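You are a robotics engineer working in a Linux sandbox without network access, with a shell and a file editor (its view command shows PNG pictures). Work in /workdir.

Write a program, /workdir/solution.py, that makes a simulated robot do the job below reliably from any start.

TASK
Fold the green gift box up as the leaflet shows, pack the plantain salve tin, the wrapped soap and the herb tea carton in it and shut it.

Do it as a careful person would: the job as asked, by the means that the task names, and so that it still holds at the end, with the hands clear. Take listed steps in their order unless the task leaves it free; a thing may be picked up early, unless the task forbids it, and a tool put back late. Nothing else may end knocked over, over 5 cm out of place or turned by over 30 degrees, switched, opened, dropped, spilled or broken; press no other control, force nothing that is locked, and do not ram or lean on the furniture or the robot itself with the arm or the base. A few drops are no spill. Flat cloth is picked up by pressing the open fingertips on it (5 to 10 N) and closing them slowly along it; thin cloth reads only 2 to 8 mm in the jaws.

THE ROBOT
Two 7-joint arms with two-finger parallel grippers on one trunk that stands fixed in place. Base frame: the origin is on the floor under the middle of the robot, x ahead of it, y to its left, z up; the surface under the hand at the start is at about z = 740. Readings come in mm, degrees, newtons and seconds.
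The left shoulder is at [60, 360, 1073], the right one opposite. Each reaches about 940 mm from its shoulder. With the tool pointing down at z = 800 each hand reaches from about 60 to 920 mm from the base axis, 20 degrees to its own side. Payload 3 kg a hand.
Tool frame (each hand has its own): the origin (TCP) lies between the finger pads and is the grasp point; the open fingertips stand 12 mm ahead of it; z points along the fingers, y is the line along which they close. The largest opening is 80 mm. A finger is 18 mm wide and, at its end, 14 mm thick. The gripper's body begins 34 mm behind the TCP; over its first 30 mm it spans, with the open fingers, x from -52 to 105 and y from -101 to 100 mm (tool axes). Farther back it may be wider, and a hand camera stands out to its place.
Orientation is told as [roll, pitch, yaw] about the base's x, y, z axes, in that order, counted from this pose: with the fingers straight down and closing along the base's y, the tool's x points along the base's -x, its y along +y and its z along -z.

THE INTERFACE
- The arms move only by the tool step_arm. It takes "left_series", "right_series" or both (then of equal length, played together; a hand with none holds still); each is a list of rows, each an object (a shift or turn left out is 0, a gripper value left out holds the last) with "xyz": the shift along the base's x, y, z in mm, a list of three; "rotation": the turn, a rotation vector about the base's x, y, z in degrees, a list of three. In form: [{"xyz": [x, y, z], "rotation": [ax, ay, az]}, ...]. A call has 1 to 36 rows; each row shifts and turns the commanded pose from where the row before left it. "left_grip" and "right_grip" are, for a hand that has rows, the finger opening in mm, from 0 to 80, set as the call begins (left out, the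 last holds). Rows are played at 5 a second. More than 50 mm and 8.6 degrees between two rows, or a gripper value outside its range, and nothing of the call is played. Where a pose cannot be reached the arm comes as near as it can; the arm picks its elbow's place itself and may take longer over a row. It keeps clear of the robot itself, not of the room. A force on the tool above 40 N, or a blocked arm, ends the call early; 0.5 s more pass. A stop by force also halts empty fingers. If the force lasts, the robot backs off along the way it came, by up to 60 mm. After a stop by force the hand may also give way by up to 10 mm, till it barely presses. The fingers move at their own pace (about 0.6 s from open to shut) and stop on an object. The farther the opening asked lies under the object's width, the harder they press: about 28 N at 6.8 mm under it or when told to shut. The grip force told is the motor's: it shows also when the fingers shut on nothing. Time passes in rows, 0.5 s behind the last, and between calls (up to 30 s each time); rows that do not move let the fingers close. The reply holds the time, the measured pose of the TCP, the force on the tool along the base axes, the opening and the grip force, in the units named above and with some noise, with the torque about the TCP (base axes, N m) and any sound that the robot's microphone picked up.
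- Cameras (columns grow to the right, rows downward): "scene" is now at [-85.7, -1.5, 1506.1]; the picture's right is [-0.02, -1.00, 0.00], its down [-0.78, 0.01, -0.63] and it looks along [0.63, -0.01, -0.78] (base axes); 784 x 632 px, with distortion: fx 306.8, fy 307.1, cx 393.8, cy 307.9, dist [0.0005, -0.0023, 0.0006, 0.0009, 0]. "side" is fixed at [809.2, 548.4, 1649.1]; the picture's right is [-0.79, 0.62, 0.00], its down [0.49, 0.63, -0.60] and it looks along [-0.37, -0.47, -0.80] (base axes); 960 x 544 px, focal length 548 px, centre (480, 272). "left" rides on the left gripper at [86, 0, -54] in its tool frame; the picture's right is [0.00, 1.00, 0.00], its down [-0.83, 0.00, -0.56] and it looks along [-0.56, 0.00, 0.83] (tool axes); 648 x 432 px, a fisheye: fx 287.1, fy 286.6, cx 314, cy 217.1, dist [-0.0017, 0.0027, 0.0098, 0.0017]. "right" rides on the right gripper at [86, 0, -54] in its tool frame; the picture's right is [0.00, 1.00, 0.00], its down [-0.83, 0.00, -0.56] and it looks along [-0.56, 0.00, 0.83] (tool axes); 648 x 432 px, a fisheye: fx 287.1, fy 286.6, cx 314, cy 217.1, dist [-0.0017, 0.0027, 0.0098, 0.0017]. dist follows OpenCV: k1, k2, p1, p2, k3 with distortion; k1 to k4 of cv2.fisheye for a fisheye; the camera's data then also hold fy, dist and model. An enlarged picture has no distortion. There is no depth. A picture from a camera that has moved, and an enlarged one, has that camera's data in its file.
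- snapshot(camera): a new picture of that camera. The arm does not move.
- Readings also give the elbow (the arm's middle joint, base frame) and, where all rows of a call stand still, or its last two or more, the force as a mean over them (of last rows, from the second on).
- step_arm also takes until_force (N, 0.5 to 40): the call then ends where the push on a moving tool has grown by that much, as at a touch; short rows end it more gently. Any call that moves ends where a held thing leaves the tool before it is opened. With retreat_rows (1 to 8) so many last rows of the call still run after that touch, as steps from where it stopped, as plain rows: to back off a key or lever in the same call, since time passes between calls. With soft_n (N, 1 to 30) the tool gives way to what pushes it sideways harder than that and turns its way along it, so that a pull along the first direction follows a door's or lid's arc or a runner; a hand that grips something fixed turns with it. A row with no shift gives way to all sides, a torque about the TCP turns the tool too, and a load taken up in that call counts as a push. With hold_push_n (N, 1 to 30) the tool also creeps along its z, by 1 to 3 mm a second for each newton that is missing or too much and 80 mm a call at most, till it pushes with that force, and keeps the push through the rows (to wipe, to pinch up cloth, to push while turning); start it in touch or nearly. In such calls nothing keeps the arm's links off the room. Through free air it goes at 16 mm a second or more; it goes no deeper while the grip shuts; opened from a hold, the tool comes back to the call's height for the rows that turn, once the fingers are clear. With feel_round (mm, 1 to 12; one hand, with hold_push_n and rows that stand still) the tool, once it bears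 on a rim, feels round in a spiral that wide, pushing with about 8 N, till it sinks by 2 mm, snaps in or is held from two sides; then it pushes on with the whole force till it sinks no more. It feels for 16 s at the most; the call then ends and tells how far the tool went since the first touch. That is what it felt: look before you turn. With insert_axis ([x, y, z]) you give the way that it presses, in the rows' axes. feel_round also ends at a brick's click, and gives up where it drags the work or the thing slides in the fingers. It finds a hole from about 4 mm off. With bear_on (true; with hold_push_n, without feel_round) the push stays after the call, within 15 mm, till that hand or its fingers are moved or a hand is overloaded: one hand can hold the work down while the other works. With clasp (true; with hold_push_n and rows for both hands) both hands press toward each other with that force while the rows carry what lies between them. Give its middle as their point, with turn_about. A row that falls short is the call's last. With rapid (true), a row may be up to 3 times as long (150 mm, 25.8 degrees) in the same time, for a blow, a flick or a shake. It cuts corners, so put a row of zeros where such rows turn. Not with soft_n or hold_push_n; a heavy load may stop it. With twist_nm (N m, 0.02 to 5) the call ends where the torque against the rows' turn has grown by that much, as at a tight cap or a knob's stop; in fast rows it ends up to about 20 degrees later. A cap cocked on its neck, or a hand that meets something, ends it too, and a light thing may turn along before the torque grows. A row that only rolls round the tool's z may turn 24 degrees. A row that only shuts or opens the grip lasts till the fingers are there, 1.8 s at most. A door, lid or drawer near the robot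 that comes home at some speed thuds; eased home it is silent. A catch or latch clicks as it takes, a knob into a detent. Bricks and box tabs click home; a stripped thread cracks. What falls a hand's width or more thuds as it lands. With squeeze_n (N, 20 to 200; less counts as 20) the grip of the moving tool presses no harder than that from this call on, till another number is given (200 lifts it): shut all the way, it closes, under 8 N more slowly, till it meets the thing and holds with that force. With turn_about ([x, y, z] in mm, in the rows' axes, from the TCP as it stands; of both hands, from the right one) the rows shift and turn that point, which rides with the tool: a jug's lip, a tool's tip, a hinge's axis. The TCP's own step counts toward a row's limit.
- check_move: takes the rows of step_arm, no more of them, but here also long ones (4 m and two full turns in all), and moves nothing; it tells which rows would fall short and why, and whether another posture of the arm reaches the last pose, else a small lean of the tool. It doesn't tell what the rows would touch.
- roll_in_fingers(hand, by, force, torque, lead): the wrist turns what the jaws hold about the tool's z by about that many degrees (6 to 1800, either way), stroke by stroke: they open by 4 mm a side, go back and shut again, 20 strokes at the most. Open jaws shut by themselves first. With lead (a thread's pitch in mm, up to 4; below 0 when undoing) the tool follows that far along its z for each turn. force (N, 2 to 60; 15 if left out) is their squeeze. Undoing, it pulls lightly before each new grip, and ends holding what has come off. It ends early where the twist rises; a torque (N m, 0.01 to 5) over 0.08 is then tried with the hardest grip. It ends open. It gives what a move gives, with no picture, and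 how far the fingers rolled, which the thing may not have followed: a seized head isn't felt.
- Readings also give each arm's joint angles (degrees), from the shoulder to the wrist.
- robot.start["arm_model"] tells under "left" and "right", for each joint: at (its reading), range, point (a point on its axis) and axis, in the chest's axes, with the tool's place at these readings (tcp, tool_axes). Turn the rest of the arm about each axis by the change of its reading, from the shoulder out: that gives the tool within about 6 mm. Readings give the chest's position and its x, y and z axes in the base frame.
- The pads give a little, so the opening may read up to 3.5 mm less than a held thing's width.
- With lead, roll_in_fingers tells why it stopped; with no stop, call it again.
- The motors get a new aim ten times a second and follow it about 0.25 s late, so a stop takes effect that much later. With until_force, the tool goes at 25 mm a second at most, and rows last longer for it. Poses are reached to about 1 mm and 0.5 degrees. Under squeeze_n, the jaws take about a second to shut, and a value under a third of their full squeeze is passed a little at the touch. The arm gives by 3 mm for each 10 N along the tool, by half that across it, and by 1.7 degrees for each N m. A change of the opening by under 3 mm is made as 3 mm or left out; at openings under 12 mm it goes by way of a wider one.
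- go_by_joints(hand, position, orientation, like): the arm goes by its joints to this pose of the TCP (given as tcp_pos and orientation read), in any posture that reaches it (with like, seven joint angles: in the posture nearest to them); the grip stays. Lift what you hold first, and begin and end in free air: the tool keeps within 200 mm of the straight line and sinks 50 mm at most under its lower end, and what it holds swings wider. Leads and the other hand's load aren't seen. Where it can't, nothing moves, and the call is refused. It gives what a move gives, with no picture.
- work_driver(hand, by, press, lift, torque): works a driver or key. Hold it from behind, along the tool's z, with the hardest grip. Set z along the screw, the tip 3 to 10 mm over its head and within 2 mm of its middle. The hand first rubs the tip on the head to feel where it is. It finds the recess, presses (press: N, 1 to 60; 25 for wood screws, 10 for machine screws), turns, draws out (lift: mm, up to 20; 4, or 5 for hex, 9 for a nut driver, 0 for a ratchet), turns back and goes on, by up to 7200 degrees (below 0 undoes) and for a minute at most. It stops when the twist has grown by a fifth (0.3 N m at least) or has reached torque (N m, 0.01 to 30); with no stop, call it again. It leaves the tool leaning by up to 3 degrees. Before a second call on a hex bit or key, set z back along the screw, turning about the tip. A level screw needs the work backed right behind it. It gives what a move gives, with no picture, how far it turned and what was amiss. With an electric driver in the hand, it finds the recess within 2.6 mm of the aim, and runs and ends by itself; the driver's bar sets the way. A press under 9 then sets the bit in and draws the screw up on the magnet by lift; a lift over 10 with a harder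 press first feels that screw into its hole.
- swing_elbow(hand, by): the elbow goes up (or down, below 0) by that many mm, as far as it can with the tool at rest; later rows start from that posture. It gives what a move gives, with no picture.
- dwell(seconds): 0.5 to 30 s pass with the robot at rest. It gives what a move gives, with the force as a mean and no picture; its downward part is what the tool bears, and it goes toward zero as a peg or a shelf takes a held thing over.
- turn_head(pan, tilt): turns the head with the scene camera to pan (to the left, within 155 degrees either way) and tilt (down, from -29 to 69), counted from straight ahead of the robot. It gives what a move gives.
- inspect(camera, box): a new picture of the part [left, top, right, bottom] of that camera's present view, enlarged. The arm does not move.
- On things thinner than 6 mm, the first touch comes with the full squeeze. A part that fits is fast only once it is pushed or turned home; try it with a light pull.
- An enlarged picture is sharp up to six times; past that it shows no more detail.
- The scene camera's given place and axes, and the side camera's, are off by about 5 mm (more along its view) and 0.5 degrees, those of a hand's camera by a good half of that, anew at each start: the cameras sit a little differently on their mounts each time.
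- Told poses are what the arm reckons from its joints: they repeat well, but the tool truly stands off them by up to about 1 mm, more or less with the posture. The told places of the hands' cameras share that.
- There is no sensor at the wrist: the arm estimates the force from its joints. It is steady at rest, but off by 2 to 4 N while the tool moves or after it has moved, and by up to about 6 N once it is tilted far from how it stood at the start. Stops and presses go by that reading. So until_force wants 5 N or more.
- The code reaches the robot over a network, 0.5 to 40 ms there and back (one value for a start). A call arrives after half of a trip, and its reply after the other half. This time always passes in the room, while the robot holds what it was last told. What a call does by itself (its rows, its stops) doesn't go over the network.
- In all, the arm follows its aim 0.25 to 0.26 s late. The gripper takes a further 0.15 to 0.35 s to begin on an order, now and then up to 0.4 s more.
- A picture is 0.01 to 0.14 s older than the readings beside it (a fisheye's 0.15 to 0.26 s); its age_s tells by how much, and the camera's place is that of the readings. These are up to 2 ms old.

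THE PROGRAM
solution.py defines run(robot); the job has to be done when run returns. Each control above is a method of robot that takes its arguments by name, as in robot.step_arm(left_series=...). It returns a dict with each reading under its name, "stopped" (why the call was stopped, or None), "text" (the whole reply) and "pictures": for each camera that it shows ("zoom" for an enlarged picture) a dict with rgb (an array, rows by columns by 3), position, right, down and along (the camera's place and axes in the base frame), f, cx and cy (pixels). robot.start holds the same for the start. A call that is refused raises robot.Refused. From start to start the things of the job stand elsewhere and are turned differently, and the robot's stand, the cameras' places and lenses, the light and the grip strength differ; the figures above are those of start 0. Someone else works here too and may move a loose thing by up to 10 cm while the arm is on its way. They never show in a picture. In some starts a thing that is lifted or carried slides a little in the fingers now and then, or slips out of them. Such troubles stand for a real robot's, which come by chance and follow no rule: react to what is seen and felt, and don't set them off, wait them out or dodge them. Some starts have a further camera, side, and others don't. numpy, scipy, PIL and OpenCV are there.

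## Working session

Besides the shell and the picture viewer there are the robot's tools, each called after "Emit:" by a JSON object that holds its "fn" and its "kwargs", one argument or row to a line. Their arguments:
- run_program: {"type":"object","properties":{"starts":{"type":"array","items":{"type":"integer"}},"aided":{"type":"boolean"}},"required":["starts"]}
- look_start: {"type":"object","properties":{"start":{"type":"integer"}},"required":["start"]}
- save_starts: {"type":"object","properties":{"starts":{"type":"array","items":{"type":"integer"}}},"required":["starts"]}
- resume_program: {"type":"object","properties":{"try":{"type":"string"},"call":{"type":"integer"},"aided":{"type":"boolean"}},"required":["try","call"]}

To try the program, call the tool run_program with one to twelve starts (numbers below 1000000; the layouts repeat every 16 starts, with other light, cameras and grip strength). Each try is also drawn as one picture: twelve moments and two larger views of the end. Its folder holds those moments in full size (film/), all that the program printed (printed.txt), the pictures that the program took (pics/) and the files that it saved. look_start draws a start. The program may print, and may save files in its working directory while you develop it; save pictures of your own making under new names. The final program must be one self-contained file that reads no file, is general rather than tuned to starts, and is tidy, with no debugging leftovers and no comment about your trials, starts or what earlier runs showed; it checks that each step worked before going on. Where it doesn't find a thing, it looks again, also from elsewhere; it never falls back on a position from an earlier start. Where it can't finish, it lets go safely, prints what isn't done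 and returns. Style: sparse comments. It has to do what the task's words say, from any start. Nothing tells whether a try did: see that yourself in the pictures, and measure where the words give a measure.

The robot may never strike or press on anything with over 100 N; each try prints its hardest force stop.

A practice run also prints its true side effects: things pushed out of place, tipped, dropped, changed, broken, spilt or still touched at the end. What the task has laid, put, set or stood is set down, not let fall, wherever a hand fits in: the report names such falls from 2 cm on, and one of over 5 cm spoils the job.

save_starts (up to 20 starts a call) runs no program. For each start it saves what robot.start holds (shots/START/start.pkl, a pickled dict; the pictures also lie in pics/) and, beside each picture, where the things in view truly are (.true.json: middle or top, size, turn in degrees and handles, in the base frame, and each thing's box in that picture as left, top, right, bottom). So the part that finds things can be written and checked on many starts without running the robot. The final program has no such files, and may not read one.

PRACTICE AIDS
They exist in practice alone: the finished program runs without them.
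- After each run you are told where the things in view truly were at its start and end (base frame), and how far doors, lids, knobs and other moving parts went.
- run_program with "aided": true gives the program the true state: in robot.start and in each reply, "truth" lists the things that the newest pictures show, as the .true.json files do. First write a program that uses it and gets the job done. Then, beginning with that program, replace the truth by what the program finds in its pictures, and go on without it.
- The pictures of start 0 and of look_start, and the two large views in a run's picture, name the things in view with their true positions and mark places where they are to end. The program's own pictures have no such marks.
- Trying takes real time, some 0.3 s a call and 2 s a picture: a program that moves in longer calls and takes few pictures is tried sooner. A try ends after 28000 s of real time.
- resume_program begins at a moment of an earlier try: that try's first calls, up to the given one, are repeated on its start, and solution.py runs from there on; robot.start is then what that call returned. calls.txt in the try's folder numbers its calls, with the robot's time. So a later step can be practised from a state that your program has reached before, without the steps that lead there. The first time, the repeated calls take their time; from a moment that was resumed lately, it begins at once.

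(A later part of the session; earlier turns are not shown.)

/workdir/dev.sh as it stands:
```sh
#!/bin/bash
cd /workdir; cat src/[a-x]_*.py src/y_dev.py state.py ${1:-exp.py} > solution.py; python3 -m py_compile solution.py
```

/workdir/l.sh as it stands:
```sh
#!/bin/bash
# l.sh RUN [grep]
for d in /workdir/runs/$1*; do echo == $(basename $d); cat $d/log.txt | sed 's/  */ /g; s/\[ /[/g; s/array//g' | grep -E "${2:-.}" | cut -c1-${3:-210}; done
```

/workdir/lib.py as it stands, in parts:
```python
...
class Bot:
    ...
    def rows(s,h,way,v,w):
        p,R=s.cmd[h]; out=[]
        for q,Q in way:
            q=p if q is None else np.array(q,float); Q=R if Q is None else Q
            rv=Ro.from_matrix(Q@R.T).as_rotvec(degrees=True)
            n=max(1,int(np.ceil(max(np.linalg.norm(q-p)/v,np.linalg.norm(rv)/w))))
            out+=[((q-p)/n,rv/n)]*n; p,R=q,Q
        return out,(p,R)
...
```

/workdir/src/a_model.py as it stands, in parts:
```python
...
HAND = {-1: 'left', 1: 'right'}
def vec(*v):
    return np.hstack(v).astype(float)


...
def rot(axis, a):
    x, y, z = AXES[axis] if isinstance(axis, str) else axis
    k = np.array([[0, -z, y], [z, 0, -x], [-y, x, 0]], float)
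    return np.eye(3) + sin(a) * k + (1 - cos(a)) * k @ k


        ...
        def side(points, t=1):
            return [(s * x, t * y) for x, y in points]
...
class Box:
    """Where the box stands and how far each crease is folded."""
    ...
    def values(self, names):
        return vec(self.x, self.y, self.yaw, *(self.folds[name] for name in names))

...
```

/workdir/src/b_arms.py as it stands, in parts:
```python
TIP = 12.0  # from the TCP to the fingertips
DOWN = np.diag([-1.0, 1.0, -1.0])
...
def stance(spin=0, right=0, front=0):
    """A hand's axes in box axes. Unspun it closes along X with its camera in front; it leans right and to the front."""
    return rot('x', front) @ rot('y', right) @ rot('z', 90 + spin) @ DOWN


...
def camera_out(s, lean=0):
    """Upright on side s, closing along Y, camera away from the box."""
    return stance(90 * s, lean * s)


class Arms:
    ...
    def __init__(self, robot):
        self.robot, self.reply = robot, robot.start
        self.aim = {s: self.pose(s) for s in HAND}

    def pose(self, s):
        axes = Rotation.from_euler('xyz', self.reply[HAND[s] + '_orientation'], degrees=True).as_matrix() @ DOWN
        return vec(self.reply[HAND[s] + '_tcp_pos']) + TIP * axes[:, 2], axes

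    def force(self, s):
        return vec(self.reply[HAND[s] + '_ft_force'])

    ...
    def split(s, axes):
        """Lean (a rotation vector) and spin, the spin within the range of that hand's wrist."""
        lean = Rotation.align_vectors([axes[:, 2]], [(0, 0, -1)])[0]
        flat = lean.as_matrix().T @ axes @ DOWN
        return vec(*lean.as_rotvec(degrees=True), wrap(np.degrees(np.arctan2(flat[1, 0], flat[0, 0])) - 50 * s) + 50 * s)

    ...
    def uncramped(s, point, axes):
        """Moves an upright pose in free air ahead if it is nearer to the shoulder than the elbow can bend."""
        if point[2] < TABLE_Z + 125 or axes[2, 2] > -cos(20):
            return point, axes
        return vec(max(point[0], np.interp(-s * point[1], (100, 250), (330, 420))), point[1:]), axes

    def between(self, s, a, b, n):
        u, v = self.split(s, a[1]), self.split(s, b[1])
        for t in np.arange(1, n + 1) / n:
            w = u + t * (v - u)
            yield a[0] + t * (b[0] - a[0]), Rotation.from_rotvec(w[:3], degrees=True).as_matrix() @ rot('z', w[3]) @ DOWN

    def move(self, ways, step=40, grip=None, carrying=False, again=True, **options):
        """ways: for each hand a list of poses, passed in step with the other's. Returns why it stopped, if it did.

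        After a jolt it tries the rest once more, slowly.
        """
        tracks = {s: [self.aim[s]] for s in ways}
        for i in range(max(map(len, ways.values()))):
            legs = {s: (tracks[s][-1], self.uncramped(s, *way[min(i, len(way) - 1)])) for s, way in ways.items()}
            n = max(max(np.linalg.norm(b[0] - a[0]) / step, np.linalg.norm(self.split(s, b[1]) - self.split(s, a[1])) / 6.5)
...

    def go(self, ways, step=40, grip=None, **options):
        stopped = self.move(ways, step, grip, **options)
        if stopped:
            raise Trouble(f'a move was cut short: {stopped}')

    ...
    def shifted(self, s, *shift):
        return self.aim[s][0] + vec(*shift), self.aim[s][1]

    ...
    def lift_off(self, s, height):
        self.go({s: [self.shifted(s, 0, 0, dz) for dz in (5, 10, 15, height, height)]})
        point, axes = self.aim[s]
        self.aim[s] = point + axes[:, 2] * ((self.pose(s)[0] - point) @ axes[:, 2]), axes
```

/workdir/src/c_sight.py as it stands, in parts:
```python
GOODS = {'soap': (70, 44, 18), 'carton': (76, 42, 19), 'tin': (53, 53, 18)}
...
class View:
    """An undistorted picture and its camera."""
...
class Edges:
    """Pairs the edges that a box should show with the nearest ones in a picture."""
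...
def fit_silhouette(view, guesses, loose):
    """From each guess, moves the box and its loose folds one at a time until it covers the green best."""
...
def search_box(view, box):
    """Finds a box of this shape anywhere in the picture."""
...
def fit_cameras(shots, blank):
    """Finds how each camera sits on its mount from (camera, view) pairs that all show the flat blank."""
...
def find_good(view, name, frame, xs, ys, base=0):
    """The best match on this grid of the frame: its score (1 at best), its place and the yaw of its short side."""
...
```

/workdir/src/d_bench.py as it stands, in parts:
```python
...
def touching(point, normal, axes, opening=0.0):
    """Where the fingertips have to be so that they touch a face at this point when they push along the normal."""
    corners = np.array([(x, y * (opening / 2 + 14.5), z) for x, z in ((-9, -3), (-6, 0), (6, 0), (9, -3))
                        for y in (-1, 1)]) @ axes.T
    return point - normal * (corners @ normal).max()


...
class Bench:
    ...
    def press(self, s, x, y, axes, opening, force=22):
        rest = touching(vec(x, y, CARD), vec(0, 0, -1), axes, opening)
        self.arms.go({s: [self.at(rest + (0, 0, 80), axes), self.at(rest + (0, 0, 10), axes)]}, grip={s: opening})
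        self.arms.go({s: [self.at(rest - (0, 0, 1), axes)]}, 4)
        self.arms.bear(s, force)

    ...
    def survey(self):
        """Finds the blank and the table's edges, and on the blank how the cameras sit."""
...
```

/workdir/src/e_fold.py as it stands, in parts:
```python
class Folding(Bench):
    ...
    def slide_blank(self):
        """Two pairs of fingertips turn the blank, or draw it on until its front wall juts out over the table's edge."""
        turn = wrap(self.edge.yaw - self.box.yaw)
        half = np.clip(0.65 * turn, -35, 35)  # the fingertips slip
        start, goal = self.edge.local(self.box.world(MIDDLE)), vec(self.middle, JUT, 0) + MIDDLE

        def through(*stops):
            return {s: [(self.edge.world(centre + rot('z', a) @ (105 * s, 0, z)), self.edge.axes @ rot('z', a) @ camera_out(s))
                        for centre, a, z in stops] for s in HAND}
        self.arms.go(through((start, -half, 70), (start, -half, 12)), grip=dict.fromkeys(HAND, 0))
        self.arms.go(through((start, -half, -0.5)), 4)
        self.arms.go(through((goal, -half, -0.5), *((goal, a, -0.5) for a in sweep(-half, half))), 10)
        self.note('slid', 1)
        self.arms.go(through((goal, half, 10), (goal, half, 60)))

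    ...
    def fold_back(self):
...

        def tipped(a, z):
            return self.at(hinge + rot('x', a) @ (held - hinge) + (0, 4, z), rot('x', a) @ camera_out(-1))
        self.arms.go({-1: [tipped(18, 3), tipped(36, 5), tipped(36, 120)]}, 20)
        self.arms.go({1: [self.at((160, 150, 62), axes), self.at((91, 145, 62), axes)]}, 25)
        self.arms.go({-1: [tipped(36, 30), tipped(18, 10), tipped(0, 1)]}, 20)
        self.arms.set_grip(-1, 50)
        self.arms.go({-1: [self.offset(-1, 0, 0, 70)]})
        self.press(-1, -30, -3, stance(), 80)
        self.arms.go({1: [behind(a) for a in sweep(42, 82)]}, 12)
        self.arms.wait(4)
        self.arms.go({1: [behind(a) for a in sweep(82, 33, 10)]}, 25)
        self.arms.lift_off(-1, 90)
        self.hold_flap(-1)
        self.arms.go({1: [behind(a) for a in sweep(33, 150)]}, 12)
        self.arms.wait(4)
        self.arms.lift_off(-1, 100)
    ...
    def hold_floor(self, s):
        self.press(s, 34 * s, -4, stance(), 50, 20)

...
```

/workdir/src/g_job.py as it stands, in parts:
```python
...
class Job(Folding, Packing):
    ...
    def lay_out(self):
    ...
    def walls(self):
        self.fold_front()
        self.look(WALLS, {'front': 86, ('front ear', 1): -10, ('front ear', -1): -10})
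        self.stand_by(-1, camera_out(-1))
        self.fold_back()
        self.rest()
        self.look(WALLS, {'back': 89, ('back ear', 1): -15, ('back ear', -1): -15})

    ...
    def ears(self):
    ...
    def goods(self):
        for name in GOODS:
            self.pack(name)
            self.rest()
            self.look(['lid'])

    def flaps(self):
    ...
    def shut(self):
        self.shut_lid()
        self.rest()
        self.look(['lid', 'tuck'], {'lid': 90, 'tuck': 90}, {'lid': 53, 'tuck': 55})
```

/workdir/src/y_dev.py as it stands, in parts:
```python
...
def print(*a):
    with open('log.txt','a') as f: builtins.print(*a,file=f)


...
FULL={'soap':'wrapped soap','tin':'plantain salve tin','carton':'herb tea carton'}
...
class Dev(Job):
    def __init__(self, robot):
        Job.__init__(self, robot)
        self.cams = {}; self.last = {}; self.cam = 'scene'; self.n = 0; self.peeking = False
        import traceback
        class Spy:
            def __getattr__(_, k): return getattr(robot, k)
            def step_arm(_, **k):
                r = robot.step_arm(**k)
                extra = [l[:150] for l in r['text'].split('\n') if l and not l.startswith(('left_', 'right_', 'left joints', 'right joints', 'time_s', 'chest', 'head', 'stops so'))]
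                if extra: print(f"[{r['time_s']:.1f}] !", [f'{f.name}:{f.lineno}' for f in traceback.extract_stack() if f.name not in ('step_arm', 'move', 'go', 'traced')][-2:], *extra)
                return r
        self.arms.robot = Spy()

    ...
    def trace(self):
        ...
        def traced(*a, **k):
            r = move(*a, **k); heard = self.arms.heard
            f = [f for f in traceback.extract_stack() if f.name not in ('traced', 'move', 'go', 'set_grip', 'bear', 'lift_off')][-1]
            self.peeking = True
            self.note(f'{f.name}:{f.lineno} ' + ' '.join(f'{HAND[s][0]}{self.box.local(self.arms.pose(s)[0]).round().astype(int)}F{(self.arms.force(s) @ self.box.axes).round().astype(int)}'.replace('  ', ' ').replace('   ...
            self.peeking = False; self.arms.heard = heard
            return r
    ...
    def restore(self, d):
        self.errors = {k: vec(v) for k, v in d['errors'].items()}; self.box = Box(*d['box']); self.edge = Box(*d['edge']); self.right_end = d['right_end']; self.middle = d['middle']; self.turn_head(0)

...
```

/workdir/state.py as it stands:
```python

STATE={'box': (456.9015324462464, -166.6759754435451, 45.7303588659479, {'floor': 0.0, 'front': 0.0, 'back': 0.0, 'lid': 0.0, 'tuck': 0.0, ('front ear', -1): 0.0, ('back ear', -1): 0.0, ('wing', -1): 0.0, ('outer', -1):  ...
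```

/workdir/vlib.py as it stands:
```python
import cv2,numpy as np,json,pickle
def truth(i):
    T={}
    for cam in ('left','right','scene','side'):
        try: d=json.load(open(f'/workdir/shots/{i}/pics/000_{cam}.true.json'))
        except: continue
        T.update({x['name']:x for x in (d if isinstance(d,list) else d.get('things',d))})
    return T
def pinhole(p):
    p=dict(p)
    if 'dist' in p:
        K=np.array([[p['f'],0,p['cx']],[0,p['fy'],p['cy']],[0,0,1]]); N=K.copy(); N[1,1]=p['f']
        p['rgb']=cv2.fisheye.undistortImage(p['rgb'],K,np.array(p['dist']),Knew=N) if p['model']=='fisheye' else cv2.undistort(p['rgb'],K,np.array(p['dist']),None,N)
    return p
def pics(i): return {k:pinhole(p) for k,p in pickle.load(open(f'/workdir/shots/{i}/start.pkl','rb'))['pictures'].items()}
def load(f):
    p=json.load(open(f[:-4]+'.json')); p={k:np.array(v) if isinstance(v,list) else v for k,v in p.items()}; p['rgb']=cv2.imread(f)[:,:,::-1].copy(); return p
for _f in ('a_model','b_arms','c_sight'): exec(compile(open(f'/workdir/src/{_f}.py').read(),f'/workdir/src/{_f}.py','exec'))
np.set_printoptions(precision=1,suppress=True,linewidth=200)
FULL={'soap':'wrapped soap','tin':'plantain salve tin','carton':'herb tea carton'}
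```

```bash
cd /workdir && ./l.sh 056 '^[^[]|Box' 170 | sed 's/[()]//g'
```

```text
== 056_start11
[3.9] #1 Box457.3,-164.0,45.3 sh0.78 [-0.7 3. -0.7]
> floor ['S', 16, 17, 'P', 19, 17, 16, 'P', 16, 'P'] [18 24 6 146 -12 11 36]
> floor lean 5,5 [14, 14, 14, 15, 15, 14, 16, 15, 14, 15] [9 24 14 144 2 15 20]
> lid [18, 17, 18, 17, 17, 17, 19, 17, 17, 19] [36 22 7 150 -16 9 58]
> floor lean 12,12 [16, 12, 13, 13, 12, 14, 12, 13, 13, 14] [-3 26 24 141 13 23 6]
== 056_start15
[4.1] #1 Box608.3,1.0,271.0 sh0.90 [-2.7 11. -0. ]
> floor [12, 12, 12, 13, 13, 12, 13, 11, 14, 13] [25 46 9 100 -11 35 40]
> floor lean 5,5 [12, 13, 12, 11, 10, 11, 11, 11, 12, 11] [19 47 14 99 -5 37 33]
> lid [11, 11, 11, 11, 10, 10, 10, 10, 9, 9] [23 72 9 48 -10 60 31]
> floor lean 12,12 [12, 12, 12, 12, 11, 12, 11, 13, 11, 12] [12 49 20 96 1 43 24]
== 056_start2
[4.0] #1 Box487.7,52.5,289.9 sh0.72 [-13.3 -9.5 -0.1]
> floor [13, 15, 13, 13, 13, 12, 14, 14, 13, 13] [31 39 12 115 -16 28 55]
> floor lean 5,5 [10, 12, 9, 11, 9, 11, 9, 9, 9, 9] [23 40 19 115 -10 28 47]
> lid [14, 13, 12, 12, 11, 14, 13, 13, 13, 11] [30 58 12 76 -14 47 46]
> floor lean 12,12 [12, 11, 10, 12, 12, 11, 11, 12, 10, 11] [14 42 26 114 -2 30 35]
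```

```bash
cd /workdir && cat > exp.py <<'E'

def main(j,A):
    j.restore(STATE); s=1
    C={'up':(DOWN,1),'up pos':(DOWN,0),'y+4':(rot('y',4)@DOWN,1),'y-4':(rot('y',-4)@DOWN,1),'y+12':(rot('y',12)@DOWN,1),'y+4 pos':(rot('y',4)@DOWN,0),'side 8':(rot('x',8)@rot('z',90)@DOWN,1)}
    out={k:[] for k in C}
    for k in range(6):
        for name,(axes,bear) in C.items():
            p=touching(vec(440,-190,743),vec(0,0,-1),axes,50)
            A.move({s:[(p+(0,0,30),axes),(p+(0,0,8),axes)]},grip={s:50},again=False)
            r=A.move({s:[(p-(0,0,1 if bear else 8),axes)]},4,again=False) and 'P'
            r=r or bear and A.move({s:[A.aim[s]]*7},again=False,hold_push_n=22,bear_on=True) and 'B'
            r=r or A.move({-1:[A.shifted(-1,0,0,d) for d in (10,0)*12]},again=False) and 'H'
            f=A.force(s)[2]
            r=r or A.move({s:[A.shifted(s,0,0,d) for d in (5,10,15,20,20)]},again=False) and 'L'
            if r: print('>',name,r,A.force(s),A.pose(s)[0]-p,A.reply['stopped'][90:])
            A.lift_off(s,20)
            out[name].append(r or round(f))
    for k,v in out.items(): print('>',k,v)
E
./dev.sh
```

```text
(no output)
```

Emit:
{"fn": "resume_program", "kwargs": {
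  "try": "051_start11",
  "call": 55
}}

```text
start 11: the program ran to its end; ended at 580 s after 240 calls; force stops 6, the hardest at 40 N; side effects: none; picture: runs/057_start11/film.png
truly, at the start (base frame, mm): green gift box middle [458.0, -167.0, 741.0], turned 46.0 degrees; plantain salve tin middle [545.0, 318.0, 749.0], turned 81.0 degrees; green gift box inside top [455.0, -164.0, 743.0], turned 46.0 degrees; wrapped soap middle [504.0, 183.0, 749.0], turned -126.0 degrees; herb tea carton middle [500.0, -400.0, 749.0], turned 24.0 degrees; green gift box left front ear middle [436.0, -303.0, 741.0], turned to -0.0 degrees (shut 90.0, open 0.0); green gift box front wall middle [515.0, -223.0, 741.0], turned to -0.0 degrees (shut 90.0, open 0.0); green gift box right inner wall middle [587.0, -34.0, 741.0], turned to 0.0 degrees (shut 90.0, open 0.0); green gift box left outer wall middle [372.0, -254.0, 741.0], turned to -0.0 degrees (shut 90.0, open 0.0); green gift box right wall top middle [565.0, -57.0, 741.0], turned to 0.0 degrees (shut 90.0, open 0.0); green gift box right back ear middle [480.0, -30.0, 741.0], turned to 0.0 degrees (shut 90.0, open 0.0); green gift box left wall top middle [350.0, -277.0, 741.0], turned to 0.0 degrees (shut 90.0, open 0.0); green gift box right lid wing middle [414.0, 19.0, 741.0], turned to 0.0 degrees (shut 90.0, open 0.0); green gift box right front ear middle [593.0, -142.0, 741.0], turned to -0.0 degrees (shut 90.0, open 0.0); green gift box left inner wall middle [328.0, -299.0, 741.0], turned to 0.0 degrees (shut 90.0, open 0.0); green gift box right outer wall middle [543.0, -80.0, 741.0], turned to -0.0 degrees (shut 90.0, open 0.0)
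truly, at the end (base frame, mm): green gift box middle [453.0, -165.0, 742.0], turned 45.0 degrees; plantain salve tin middle [545.0, 318.0, 749.0], turned 81.0 degrees; green gift box inside top [450.0, -162.0, 743.0], turned 45.0 degrees; wrapped soap middle [656.0, 306.0, 749.0], turned 180.0 degrees; herb tea carton middle [480.0, -424.0, 749.0], turned -3.0 degrees; green gift box front wall middle [510.0, -221.0, 742.0], turned to 0.0 degrees (shut 90.0, open 0.0); green gift box back wall middle [395.0, -107.0, 742.0], turned to -0.0 degrees (shut 90.0, open 0.0); green gift box left outer wall middle [367.0, -251.0, 742.0], turned to 0.0 degrees (shut 90.0, open 0.0); green gift box left front ear middle [430.0, -301.0, 742.0], turned to 0.0 degrees (shut 90.0, open 0.0); green gift box left back ear middle [317.0, -188.0, 742.0], turned to 0.0 degrees (shut 90.0, open 0.0); green gift box left wall top middle [344.0, -274.0, 742.0], turned to -0.0 degrees (shut 90.0, open 0.0); green gift box right outer wall middle [539.0, -78.0, 742.0], turned to 0.0 degrees (shut 90.0, open 0.0); green gift box right front ear middle [589.0, -141.0, 742.0], turned to 0.0 degrees (shut 90.0, open 0.0); green gift box left inner wall middle [322.0, -296.0, 742.0], turned to -0.0 degrees (shut 90.0, open 0.0); green gift box right back ear middle [476.0, -28.0, 742.0], turned to 0.0 degrees (shut 90.0, open 0.0); green gift box lid middle [339.0, -51.0, 742.0], turned to -0.0 degrees (shut 90.0, open 0.0)
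truly, parts that move: green gift box left front ear turns from 90 (shut) to 0 (open) degrees: -0 at the start, -0 to -0 on the way, 0 at the end; green gift box front wall turns from 90 (shut) to 0 (open) degrees: -0 at the start, -0 to -0 on the way, 0 at the end; green gift box right inner wall turns from 90 (shut) to 0 (open) degrees: 0 at the start, 0 to 0 on the way, 0 at the end; green gift box left outer wall turns from 90 (shut) to 0 (open) degrees: -0 at the start, -0 to -0 on the way, 0 at the end; green gift box right wall top turns from 90 (shut) to 0 (open) degrees: 0 at the start, 0 to 0 on the way, 0 at the end; green gift box right back ear turns from 90 (shut) to 0 (open) degrees: 0 at the start, 0 to 0 on the way, 0 at the end; green gift box left wall top turns from 90 (shut) to 0 (open) degrees: 0 at the start, 0 to 0 on the way, -0 at the end; green gift box right lid wing turns from 90 (shut) to 0 (open) degrees: 0 at the start, 0 to 0 on the way, 0 at the end
```

```bash
cd /workdir && ./l.sh 057 '^[^[]' 250 | sed 's/[()]//g'
```

```text
== 057_start11
> up pos P [0.4 0.2 0.8] [-0.4 0.8 0.3] s are from after the stop; the commanded pose is now the measured one
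> up L [-0.6 0.8 1.9] [-0.1 1.1 0.4] s are from after the stop; the commanded pose is now the measured one
> up L [1.1 1.2 1.2] [0.2 1.4 0.3] s are from after the stop; the commanded pose is now the measured one
> up L [-1.2 0.1 3.7] [0.2 1. 0.3] s are from after the stop; the commanded pose is now the measured one
> side 8 L [1.2 1.1 1.9] [-0.1 -0. 0.8] s are from after the stop; the commanded pose is now the measured one
> up L [0.8 -0.3 2.8] [1. -0.6 0.4] s are from after the stop; the commanded pose is now the measured one
> up [23, 'L', 'L', 'L', 'L', 22]
> up pos ['P', 22, 23, 26, 25, 22]
> y+4 [24, 22, 22, 23, 21, 22]
> y-4 [22, 22, 21, 20, 22, 21]
> y+12 [23, 23, 23, 24, 25, 22]
> y+4 pos [22, 24, 26, 21, 24, 24]
> side 8 [20, 22, 23, 'L', 22, 22]
```

```bash
cd /workdir
python3 - <<'E'
p='src/b_arms.py'; s=open(p).read()
a=s.index("    def move(self, ways"); b=s.index("    def go(self")
s=s[:a]+'''    def plan(self, ways, step):
        """Cuts the ways into rows, equally many for both hands."""
        tracks = {s: [self.aim[s]] for s in ways}
        for i in range(max(map(len, ways.values()))):
            legs = {s: (tracks[s][-1], self.uncramped(s, *way[min(i, len(way) - 1)])) for s, way in ways.items()}
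            n = max(max(np.linalg.norm(b[0] - a[0]) / step, np.linalg.norm(self.split(s, b[1]) - self.split(s, a[1])) / 6.5)
                    for s, (a, b) in legs.items())
            for s, (a, b) in legs.items():
                tracks[s] += self.between(s, a, b, max(1, int(np.ceil(n - 1e-6))))
        return tracks

    def play(self, tracks, grip, options):
        """Plays one call's worth of rows. Returns why it stopped, if it did."""
        call = {HAND[s] + '_grip': float(width) for s, width in grip.items()}
        for s, track in tracks.items():
            call[HAND[s] + '_series'] = [{'xyz': (q - p - TIP * (b - a)[:, 2]).tolist(),
                                          'rotation': Rotation.from_matrix(b @ a.T).as_rotvec(degrees=True).tolist()}
                                         for (p, a), (q, b) in zip(track, track[1:])]
            self.bearing[s] = options.get('hold_push_n')
        self.reply = self.robot.step_arm(**call, **options)
        stopped, text = self.reply['stopped'], self.reply['text']
        self.clicks += sum(line.count('click') for line in text.splitlines() if 'heard' in line)
        short = [s for s in tracks if HAND[s] + ' hand out of reach' in text]
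        for s, track in tracks.items():
            self.aim[s] = self.pose(s) if stopped or s in short else track[-1]
        if any(np.linalg.norm(self.aim[s][0] - tracks[s][-1][0]) > 10 for s in short):
            return stopped or 'out of reach'
        return stopped

    def move(self, ways, step=40, grip=None, carrying=False, **options):
        """ways: for each hand a list of poses, passed in step with the other's. Returns why it stopped, if it did.

        Fingers that bear on the card can chatter and trip the force stop; it then goes on more slowly.
        """
        tracks, grip, jolts = self.plan(ways, step), grip or {}, 0
        while min(map(len, tracks.values())) > 1:
            part = {s: track[:37] for s, track in tracks.items()}
            stopped = self.play(part, grip, options)
            if not stopped:
                tracks = {s: track[36:] for s, track in tracks.items()}
                continue
            if 'passed its limit' in stopped and jolts < 3:
                jolts, step = jolts + 1, min(step, 8)
                for s in HAND.keys() - ways.keys():
                    self.hold_again(s)
            elif carrying or 'left the tool' not in stopped:
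                return stopped
            reached = np.argmin(sum(np.linalg.norm([p - self.aim[s][0] for p, _ in part[s][:-1]], axis=1) for s in ways))
            tracks = self.plan({s: track[reached + 1:] for s, track in tracks.items()}, step)
        return None

    def hold_again(self, s):
        """A force stop makes a holding hand give way."""
        aim, slack = self.aim[s], np.linalg.norm(self.force(s)) < 6
        if slack and (self.bearing[s] or np.linalg.norm(aim[0] - self.pose(s)[0]) > 2.5):
            self.aim[s] = self.pose(s)
            self.play(self.plan({s: [aim]}, 3) if not self.bearing[s] else {s: [self.aim[s]] * 8}, {},
                      dict(hold_push_n=self.bearing[s], bear_on=True) if self.bearing[s] else {})

'''+s[b:]
s=s.replace("""        self.aim = {s: self.pose(s) for s in HAND}

    def pose""","""        self.aim = {s: self.pose(s) for s in HAND}
        self.bearing, self.clicks = dict.fromkeys(HAND), 0

    def pose""")
s=s.replace('''        aim, slack = self.aim[s], np.linalg.norm(self.force(s)) < 6
        if slack and (self.bearing[s] or np.linalg.norm(aim[0] - self.pose(s)[0]) > 2.5):
            self.aim[s] = self.pose(s)
            self.play(self.plan({s: [aim]}, 3) if not self.bearing[s] else {s: [self.aim[s]] * 8}, {},
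                      dict(hold_push_n=self.bearing[s], bear_on=True) if self.bearing[s] else {})
''','''        aim, force = self.aim[s], self.bearing[s]
        for _ in range(3):
            if np.linalg.norm(self.force(s)) > 6 or not force and np.linalg.norm(aim[0] - self.pose(s)[0]) < 2.5:
                return
            self.aim[s] = self.pose(s)
            self.play(self.plan({s: [aim] * 7}, 3), {}, dict(hold_push_n=force, bear_on=True) if force else {})
''')
open(p,'w').write(s)
p='src/e_fold.py'; s=open(p).read()
s=s.replace("self.edge.axes @ rot('z', a) @ camera_out(s))","self.edge.axes @ rot('z', a) @ camera_out(s, -4))")
s=s.replace("(start, -half, -0.5)","(start, -half, 0)").replace("(goal, -half, -0.5), *((goal, a, -0.5)","(goal, -half, 0), *((goal, a, 0)")
s=s.replace("self.press(-1, -30, -3, stance(), 80)","self.press(-1, -30, -3, stance(front=4), 80)")
s=s.replace("self.press(s, 34 * s, -4, stance(), 50, 20)","self.press(s, 34 * s, -4, stance(front=4), 50, 20)")
open(p,'w').write(s)
p='src/y_dev.py'; s=open(p).read()
s=s.replace("r = move(*a, **k); heard = self.arms.heard","r = move(*a, **k)").replace("self.peeking = False; self.arms.heard = heard","self.peeking = False")
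s=s.replace("('step_arm', 'move', 'go', 'traced')","('step_arm', 'move', 'go', 'traced', 'play')").replace("l[:150] for l","l[:90] for l")
open(p,'w').write(s)
E
grep -n "def press" -A5 src/d_bench.py
cat > t1.py <<'E'
from vlib import *
Z=np.zeros(6)
d='runs/051_start12/pics/'
v0=View(load(d+'006_zoom.png'),Z); b=fit_silhouette(v0,[search_box(v0,Box(600,0,-90))],[])
shots=[(c,View(load(d+f'{n:03}_zoom.png'),Z)) for c,n in (('scene',7),('left',9),('right',10),('left',13),('right',14))]
b,e=fit_cameras(shots,b); print(b.values([]),[round(Edges(b,v,2.5).share,2) for _,v in shots])
for i in range(16):
    v=View(pics(i)['scene'],Z); T=truth(i); o=[]
    for n in GOODS:
        sc,spot,yaw=find_good(v,n,Box(330,0,-90),np.arange(-650,560,3.),np.arange(0,620,3.)); o.append(f"{n} {sc:.2f} {np.linalg.norm(spot[:2]-T[FULL[n]]['centre'][:2]):.0f}" if FULL[n] in T else '-')
    print(i,*o)
E
python3 t1.py
```

```text
35:    def press(self, s, x, y, axes, opening, force=22):
36-        rest = touching(vec(x, y, CARD), vec(0, 0, -1), axes, opening)
37-        self.arms.go({s: [self.at(rest + (0, 0, 80), axes), self.at(rest + (0, 0, 10), axes)]}, grip={s: opening})
38-        self.arms.go({s: [self.at(rest - (0, 0, 1), axes)]}, 4)
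39-        self.arms.bear(s, force)
40-
[706.5  -9.2  62.6] [np.float64(0.91), np.float64(0.88), np.float64(0.86), np.float64(0.9), np.float64(0.9)]
0 soap 0.77 9 carton 0.53 26 tin 0.69 7
1 soap 0.83 3 carton 0.52 9 tin 0.65 3
2 soap 0.83 24 carton 0.64 16 tin 0.68 20
3 soap 0.86 22 carton 0.68 30 tin 0.69 32
4 soap 0.82 11 carton 0.63 12 tin 0.59 9
5 soap 0.82 23 carton 0.66 14 tin 0.71 23
6 soap 0.84 4 carton 0.72 7 tin 0.79 3
7 soap 0.82 7 carton 0.60 11 tin 0.67 10
8 soap 0.76 11 carton 0.66 20 tin 0.67 9
9 soap 0.60 20 carton 0.70 5 tin 0.70 6
10 soap 0.84 14 carton 0.60 15 tin 0.69 13
11 soap 0.82 3 carton 0.68 5 tin 0.67 6
12 soap 0.83 12 carton 0.67 10 tin 0.73 11
13 soap 0.77 12 carton 0.68 8 tin 0.66 7
14 soap 0.80 3 carton 0.69 10 tin 0.68 8
15 soap 0.79 10 carton 0.65 14 tin 0.61 13
```

```bash
cd /workdir && cat > exp.py <<'E'

def main(j,A):
    j.peeking=True
    j.survey(); j.lay_out(); j.walls(); j.ears(); j.side(1); j.side(-1); j.goods(); j.flaps(); j.shut()
E
cp exp.py full.py; ./dev.sh; python3 dry.py "(335,-93,0)" | tail
```

```text
Traceback (most recent call last):
  File "/workdir/dry.py", line 44, in <module>
    for x,yaw,mid in eval(sys.argv[1]):
        ^^^^^^^^^
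TypeError: cannot unpack non-iterable int object
```

Emit:
{"fn": "run_program", "kwargs": {
  "starts": [2,11,12,3],
  "aided": true
}}

```text
start 2: the program ran to its end; ended at 489 s after 280 calls; force stops 3, the hardest at 65 N; side effects: gift right side is still touched; gift right inner is still touched; gift right roll is still touched; picture: runs/058_start2/film.png
truly, at the start (base frame, mm): green gift box middle [501.0, 62.0, 741.0], turned -70.0 degrees; plantain salve tin middle [428.0, 348.0, 749.0], turned 88.0 degrees; green gift box inside top [505.0, 63.0, 743.0], turned -70.0 degrees; wrapped soap middle [782.0, 353.0, 749.0], turned -129.0 degrees; herb tea carton middle [710.0, -170.0, 749.0], turned 58.0 degrees; green gift box right inner wall middle [564.0, -112.0, 741.0], turned to 0.0 degrees (shut 90.0, open 0.0); green gift box right wall top middle [553.0, -82.0, 741.0], turned to 0.0 degrees (shut 90.0, open 0.0); green gift box right back ear middle [614.0, -17.0, 741.0], turned to 0.0 degrees (shut 90.0, open 0.0); green gift box right outer wall middle [543.0, -53.0, 741.0], turned to -0.0 degrees (shut 90.0, open 0.0); green gift box right lid wing middle [687.0, 21.0, 741.0], turned to 0.0 degrees (shut 90.0, open 0.0); green gift box right front ear middle [465.0, -71.0, 741.0], turned to -0.0 degrees (shut 90.0, open 0.0); gift box leaflet middle [889.0, 34.0, 873.0], turned -92.0 degrees; green gift box back wall middle [577.0, 90.0, 741.0], turned to -0.0 degrees (shut 90.0, open 0.0); green gift box left lid wing middle [617.0, 214.0, 741.0], turned to 0.0 degrees (shut 90.0, open 0.0); green gift box lid middle [652.0, 117.0, 741.0], turned to -0.0 degrees (shut 90.0, open 0.0); green gift box left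 back ear middle [537.0, 195.0, 741.0], turned to 0.0 degrees (shut 90.0, open 0.0)
truly, at the end (base frame, mm): green gift box middle [448.0, -350.0, 895.0], turned -65.0 degrees; plantain salve tin middle [466.0, 380.0, 749.0], turned 88.0 degrees; wrapped soap middle [667.0, 389.0, 749.0], turned -177.0 degrees; herb tea carton middle [533.0, -268.0, 749.0], turned 1.0 degrees; green gift box right inner wall middle [492.0, -393.0, 979.0], turned to 4.0 degrees (shut 90.0, open 0.0); green gift box right outer wall middle [492.0, -413.0, 980.0], turned to 46.7 degrees (shut 90.0, open 0.0); green gift box right wall top middle [504.0, -410.0, 1002.0], turned to 140.5 degrees (shut 90.0, open 0.0); green gift box right front ear middle [432.0, -406.0, 1013.0], turned to -32.0 degrees (shut 90.0, open 0.0); green gift box right back ear middle [551.0, -413.0, 949.0], turned to -13.5 degrees (shut 90.0, open 0.0); green gift box front wall middle [407.0, -328.0, 939.0], turned to 80.1 degrees (shut 90.0, open 0.0); green gift box right lid wing middle [591.0, -349.0, 983.0], turned to -0.0 degrees (shut 90.0, open 0.0); green gift box back wall middle [512.0, -332.0, 881.0], turned to 69.6 degrees (shut 90.0, open 0.0); green gift box lid middle [557.0, -278.0, 917.0], turned to 8.6 degrees (shut 90.0, open 0.0); green gift box left front ear middle [397.0, -261.0, 869.0], turned to 78.4 degrees (shut 90.0, open 0.0); green gift box left back ear middle [464.0, -262.0, 836.0], turned to 81.5 degrees (shut 90.0, open 0.0); green gift box tuck flap middle [596.0, -225.0, 954.0], turned to -0.8 degrees (shut 90.0, open 0.0)
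truly, parts that move: green gift box right inner wall turns from 90 (shut) to 0 (open) degrees: 0 at the start, -4.3 to 11.9 on the way, 4 at the end; green gift box right wall top turns from 90 (shut) to 0 (open) degrees: 0 at the start, 0 to 160.3 on the way, 140.5 at the end; green gift box right back ear turns from 90 (shut) to 0 (open) degrees: 0 at the start, -31.3 to 0.1 on the way, -13.5 at the end; green gift box right outer wall turns from 90 (shut) to 0 (open) degrees: -0 at the start, -0 to 86.2 on the way, 46.7 at the end; green gift box right lid wing turns from 90 (shut) to 0 (open) degrees: 0 at the start, 0 to 9.3 on the way, -0 at the end; green gift box right front ear turns from 90 (shut) to 0 (open) degrees: -0 at the start, -62.8 to -0 on the way, -32 at the end; green gift box back wall turns from 90 (shut) to 0 (open) degrees: -0 at the start, -0.1 to 149 on the way, 69.6 at the end; green gift box left lid wing turns from 90 (shut) to 0 (open) degrees: 0 at the start, 0 to 1.1 on the way, 1.1 at the end
the box is in a shape that cannot be made out ['side:1108', 'look:644']

start 11: the program ran to its end; ended at 154 s after 107 calls; force stops 1, the hardest at 40 N; side effects: gift is still touched; picture: runs/058_start11/film.png
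truly, at the start (base frame, mm): green gift box middle [458.0, -167.0, 741.0], turned 46.0 degrees; plantain salve tin middle [545.0, 318.0, 749.0], turned 81.0 degrees; green gift box inside top [455.0, -164.0, 743.0], turned 46.0 degrees; wrapped soap middle [504.0, 183.0, 749.0], turned -126.0 degrees; herb tea carton middle [500.0, -400.0, 749.0], turned 24.0 degrees; green gift box left front ear middle [436.0, -303.0, 741.0], turned to -0.0 degrees (shut 90.0, open 0.0); green gift box front wall middle [515.0, -223.0, 741.0], turned to -0.0 degrees (shut 90.0, open 0.0); green gift box right inner wall middle [587.0, -34.0, 741.0], turned to 0.0 degrees (shut 90.0, open 0.0); green gift box left outer wall middle [372.0, -254.0, 741.0], turned to -0.0 degrees (shut 90.0, open 0.0); green gift box right wall top middle [565.0, -57.0, 741.0], turned to 0.0 degrees (shut 90.0, open 0.0); green gift box right back ear middle [480.0, -30.0, 741.0], turned to 0.0 degrees (shut 90.0, open 0.0); green gift box left wall top middle [350.0, -277.0, 741.0], turned to 0.0 degrees (shut 90.0, open 0.0); green gift box right lid wing middle [414.0, 19.0, 741.0], turned to 0.0 degrees (shut 90.0, open 0.0); green gift box right front ear middle [593.0, -142.0, 741.0], turned to -0.0 degrees (shut 90.0, open 0.0); green gift box left inner wall middle [328.0, -299.0, 741.0], turned to 0.0 degrees (shut 90.0, open 0.0); green gift box right outer wall middle [543.0, -80.0, 741.0], turned to -0.0 degrees (shut 90.0, open 0.0)
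truly, at the end (base frame, mm): green gift box middle [409.0, -5.0, 741.0], turned -93.0 degrees; plantain salve tin middle [545.0, 318.0, 749.0], turned 81.0 degrees; green gift box inside top [413.0, -5.0, 743.0], turned -93.0 degrees; wrapped soap middle [654.0, 307.0, 749.0], turned 174.0 degrees; herb tea carton middle [479.0, -424.0, 749.0], turned -3.0 degrees; green gift box back wall middle [490.0, -10.0, 741.0], turned to 0.0 degrees (shut 90.0, open 0.0); green gift box front wall middle [328.0, 0.0, 742.0], turned to 0.0 degrees (shut 90.0, open 0.0); green gift box right outer wall middle [402.0, -127.0, 742.0], turned to 0.0 degrees (shut 90.0, open 0.0); green gift box right front ear middle [323.0, -113.0, 742.0], turned to 0.1 degrees (shut 90.0, open 0.0); green gift box right back ear middle [482.0, -122.0, 742.0], turned to 0.2 degrees (shut 90.0, open 0.0); green gift box right wall top middle [400.0, -158.0, 742.0], turned to 0.0 degrees (shut 90.0, open 0.0); green gift box left outer wall middle [416.0, 117.0, 742.0], turned to 0.0 degrees (shut 90.0, open 0.0); green gift box left back ear middle [495.0, 103.0, 742.0], turned to 0.0 degrees (shut 90.0, open 0.0); green gift box lid middle [569.0, -14.0, 741.0], turned to 0.0 degrees (shut 90.0, open 0.0); green gift box left front ear middle [336.0, 112.0, 742.0], turned to 0.0 degrees (shut 90.0, open 0.0); green gift box right inner wall middle [398.0, -190.0, 742.0], turned to 0.0 degrees (shut 90.0, open 0.0)
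truly, parts that move: green gift box left front ear turns from 90 (shut) to 0 (open) degrees: -0 at the start, -0 to -0 on the way, 0 at the end; green gift box front wall turns from 90 (shut) to 0 (open) degrees: -0 at the start, -0 to -0 on the way, 0 at the end; green gift box right inner wall turns from 90 (shut) to 0 (open) degrees: 0 at the start, 0 to 0 on the way, 0 at the end; green gift box left outer wall turns from 90 (shut) to 0 (open) degrees: -0 at the start, -0 to -0 on the way, 0 at the end; green gift box right wall top turns from 90 (shut) to 0 (open) degrees: 0 at the start, 0 to 0 on the way, 0 at the end; green gift box right back ear turns from 90 (shut) to 0 (open) degrees: 0 at the start, 0 to 0.2 on the way, 0.2 at the end; green gift box left wall top turns from 90 (shut) to 0 (open) degrees: 0 at the start, 0 to 0 on the way, 0 at the end; green gift box right lid wing turns from 90 (shut) to 0 (open) degrees: 0 at the start, 0 to 0.1 on the way, 0.1 at the end
a move was cut short: out of reach ['walls:1071', 'fold_front:692', 'go:268']

start 12: the program ran to its end; ended at 625 s after 368 calls; force stops 3, the hardest at 54 N; side effects: gift left side is still touched; gift left inner is still touched; picture: runs/058_start12/film.png
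truly, at the start (base frame, mm): green gift box middle [707.0, -9.0, 741.0], turned 63.0 degrees; plantain salve tin middle [510.0, 262.0, 749.0], turned -156.0 degrees; green gift box inside top [703.0, -7.0, 743.0], turned 63.0 degrees; wrapped soap middle [648.0, 229.0, 749.0], turned -41.0 degrees; herb tea carton middle [570.0, -288.0, 749.0], turned 111.0 degrees; green gift box right lid wing middle [611.0, 156.0, 741.0], turned to 0.0 degrees (shut 90.0, open 0.0); green gift box right back ear middle [688.0, 128.0, 741.0], turned to 0.0 degrees (shut 90.0, open 0.0); green gift box left inner wall middle [622.0, -174.0, 741.0], turned to 0.0 degrees (shut 90.0, open 0.0); green gift box left wall top middle [636.0, -146.0, 741.0], turned to 0.0 degrees (shut 90.0, open 0.0); green gift box tuck flap middle [497.0, 99.0, 741.0], turned to -0.0 degrees (shut 90.0, open 0.0); green gift box left outer wall middle [651.0, -117.0, 741.0], turned to -0.0 degrees (shut 90.0, open 0.0); green gift box left front ear middle [726.0, -146.0, 741.0], turned to -0.0 degrees (shut 90.0, open 0.0); green gift box lid middle [564.0, 65.0, 741.0], turned to -0.0 degrees (shut 90.0, open 0.0); green gift box right inner wall middle [791.0, 156.0, 741.0], turned to 0.0 degrees (shut 90.0, open 0.0); green gift box right wall top middle [777.0, 128.0, 741.0], turned to 0.0 degrees (shut 90.0, open 0.0); green gift box left back ear middle [584.0, -73.0, 741.0], turned to 0.0 degrees (shut 90.0, open 0.0)
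truly, at the end (base frame, mm): green gift box middle [418.0, 356.0, 910.0], turned -114.0 degrees; plantain salve tin middle [546.0, 393.0, 749.0], turned -156.0 degrees; green gift box inside top [421.0, 356.0, 907.0], turned -114.0 degrees; wrapped soap middle [639.0, 340.0, 749.0], turned 4.0 degrees; herb tea carton middle [593.0, -315.0, 749.0], turned 5.0 degrees; green gift box left front ear middle [461.0, 408.0, 985.0], turned to 88.5 degrees (shut 90.0, open 0.0); green gift box left wall top middle [502.0, 405.0, 968.0], turned to 54.9 degrees (shut 90.0, open 0.0); green gift box left outer wall middle [478.0, 421.0, 959.0], turned to 84.6 degrees (shut 90.0, open 0.0); green gift box left inner wall middle [481.0, 392.0, 953.0], turned to 77.3 degrees (shut 90.0, open 0.0); green gift box left back ear middle [492.0, 423.0, 928.0], turned to 88.3 degrees (shut 90.0, open 0.0); green gift box front wall middle [416.0, 329.0, 966.0], turned to 84.3 degrees (shut 90.0, open 0.0); green gift box left lid wing middle [572.0, 400.0, 932.0], turned to 0.1 degrees (shut 90.0, open 0.0); green gift box back wall middle [467.0, 355.0, 870.0], turned to 82.3 degrees (shut 90.0, open 0.0); green gift box lid middle [533.0, 315.0, 888.0], turned to 6.2 degrees (shut 90.0, open 0.0); green gift box tuck flap middle [595.0, 277.0, 909.0], turned to 0.0 degrees (shut 90.0, open 0.0); green gift box right front ear middle [392.0, 256.0, 907.0], turned to 80.3 degrees (shut 90.0, open 0.0)
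truly, parts that move: green gift box right lid wing turns from 90 (shut) to 0 (open) degrees: 0 at the start, 0 to 9.2 on the way, 1.3 at the end; green gift box right back ear turns from 90 (shut) to 0 (open) degrees: 0 at the start, -27.8 to 133.6 on the way, 78.5 at the end; green gift box left inner wall turns from 90 (shut) to 0 (open) degrees: 0 at the start, 0 to 111.5 on the way, 77.3 at the end; green gift box left wall top turns from 90 (shut) to 0 (open) degrees: 0 at the start, -0.1 to 84.7 on the way, 54.9 at the end; green gift box tuck flap turns from 90 (shut) to 0 (open) degrees: -0 at the start, -0 to -0 on the way, 0 at the end; green gift box left outer wall turns from 90 (shut) to 0 (open) degrees: -0 at the start, -0 to 90.4 on the way, 84.6 at the end; green gift box left front ear turns from 90 (shut) to 0 (open) degrees: -0 at the start, -21 to 135.8 on the way, 88.5 at the end; green gift box lid turns from 90 (shut) to 0 (open) degrees: -0 at the start, -0 to 22.5 on the way, 6.2 at the end
the box is in a shape that cannot be made out ['side:1108', 'look:644']

start 3: the program ran to its end; ended at 33 s after 30 calls; force stops 0; side effects: none; picture: runs/058_start3/film.png
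truly, at the start (base frame, mm): green gift box middle [644.0, 37.0, 741.0], turned 161.0 degrees; plantain salve tin middle [717.0, 247.0, 749.0], turned -151.0 degrees; green gift box inside top [643.0, 34.0, 743.0], turned 161.0 degrees; wrapped soap middle [510.0, 221.0, 749.0], turned 127.0 degrees; herb tea carton middle [749.0, -297.0, 749.0], turned 168.0 degrees; green gift box tuck flap middle [567.0, -186.0, 741.0], turned to -0.0 degrees (shut 90.0, open 0.0); green gift box right front ear middle [564.0, 150.0, 741.0], turned to -0.0 degrees (shut 90.0, open 0.0); green gift box lid middle [592.0, -114.0, 741.0], turned to -0.0 degrees (shut 90.0, open 0.0); green gift box left lid wing middle [688.0, -149.0, 741.0], turned to 0.0 degrees (shut 90.0, open 0.0); green gift box right inner wall middle [470.0, 98.0, 741.0], turned to 0.0 degrees (shut 90.0, open 0.0); green gift box right wall top middle [499.0, 88.0, 741.0], turned to 0.0 degrees (shut 90.0, open 0.0); green gift box right outer wall middle [529.0, 78.0, 741.0], turned to -0.0 degrees (shut 90.0, open 0.0); green gift box right lid wing middle [494.0, -81.0, 741.0], turned to 0.0 degrees (shut 90.0, open 0.0); green gift box back wall middle [618.0, -39.0, 741.0], turned to -0.0 degrees (shut 90.0, open 0.0); green gift box left back ear middle [725.0, -75.0, 741.0], turned to 0.0 degrees (shut 90.0, open 0.0); green gift box front wall middle [671.0, 113.0, 741.0], turned to 0.0 degrees (shut 90.0, open 0.0)
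truly, at the end (base frame, mm): green gift box middle [644.0, 37.0, 741.0], turned 161.0 degrees; plantain salve tin middle [717.0, 247.0, 749.0], turned -151.0 degrees; green gift box inside top [643.0, 34.0, 743.0], turned 161.0 degrees; wrapped soap middle [563.0, 313.0, 749.0], turned 173.0 degrees; herb tea carton middle [749.0, -297.0, 749.0], turned 168.0 degrees; green gift box right front ear middle [564.0, 150.0, 741.0], turned to -0.0 degrees (shut 90.0, open 0.0); green gift box front wall middle [671.0, 113.0, 741.0], turned to 0.0 degrees (shut 90.0, open 0.0); green gift box right wall top middle [499.0, 88.0, 741.0], turned to 0.0 degrees (shut 90.0, open 0.0); green gift box right inner wall middle [470.0, 98.0, 741.0], turned to 0.0 degrees (shut 90.0, open 0.0); green gift box right outer wall middle [529.0, 78.0, 741.0], turned to -0.0 degrees (shut 90.0, open 0.0); green gift box left front ear middle [777.0, 75.0, 741.0], turned to -0.0 degrees (shut 90.0, open 0.0); green gift box right back ear middle [512.0, -1.0, 741.0], turned to 0.0 degrees (shut 90.0, open 0.0); green gift box tuck flap middle [567.0, -186.0, 741.0], turned to -0.0 degrees (shut 90.0, open 0.0); green gift box back wall middle [618.0, -39.0, 741.0], turned to -0.0 degrees (shut 90.0, open 0.0); green gift box left outer wall middle [760.0, -3.0, 741.0], turned to -0.0 degrees (shut 90.0, open 0.0); green gift box lid middle [592.0, -114.0, 741.0], turned to -0.0 degrees (shut 90.0, open 0.0)
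truly, parts that move: green gift box tuck flap turns from 90 (shut) to 0 (open) degrees: -0 at the start, -0 to -0 on the way, -0 at the end; green gift box right front ear turns from 90 (shut) to 0 (open) degrees: -0 at the start, -0 to -0 on the way, -0 at the end; green gift box lid turns from 90 (shut) to 0 (open) degrees: -0 at the start, -0 to -0 on the way, -0 at the end; green gift box left lid wing turns from 90 (shut) to 0 (open) degrees: 0 at the start, 0 to 0 on the way, 0 at the end; green gift box right inner wall turns from 90 (shut) to 0 (open) degrees: 0 at the start, 0 to 0 on the way, 0 at the end; green gift box right wall top turns from 90 (shut) to 0 (open) degrees: 0 at the start, 0 to 0 on the way, 0 at the end; green gift box right outer wall turns from 90 (shut) to 0 (open) degrees: -0 at the start, -0 to -0 on the way, -0 at the end; green gift box right lid wing turns from 90 (shut) to 0 (open) degrees: 0 at the start, 0 to 0 on the way, 0 at the end
a move was cut short: stopped in row 9 (left hand): the held thing left the tool; the commanded pose is now the measured one ['lay_out:1062', 'set_aside:1021', 'go:268']
```

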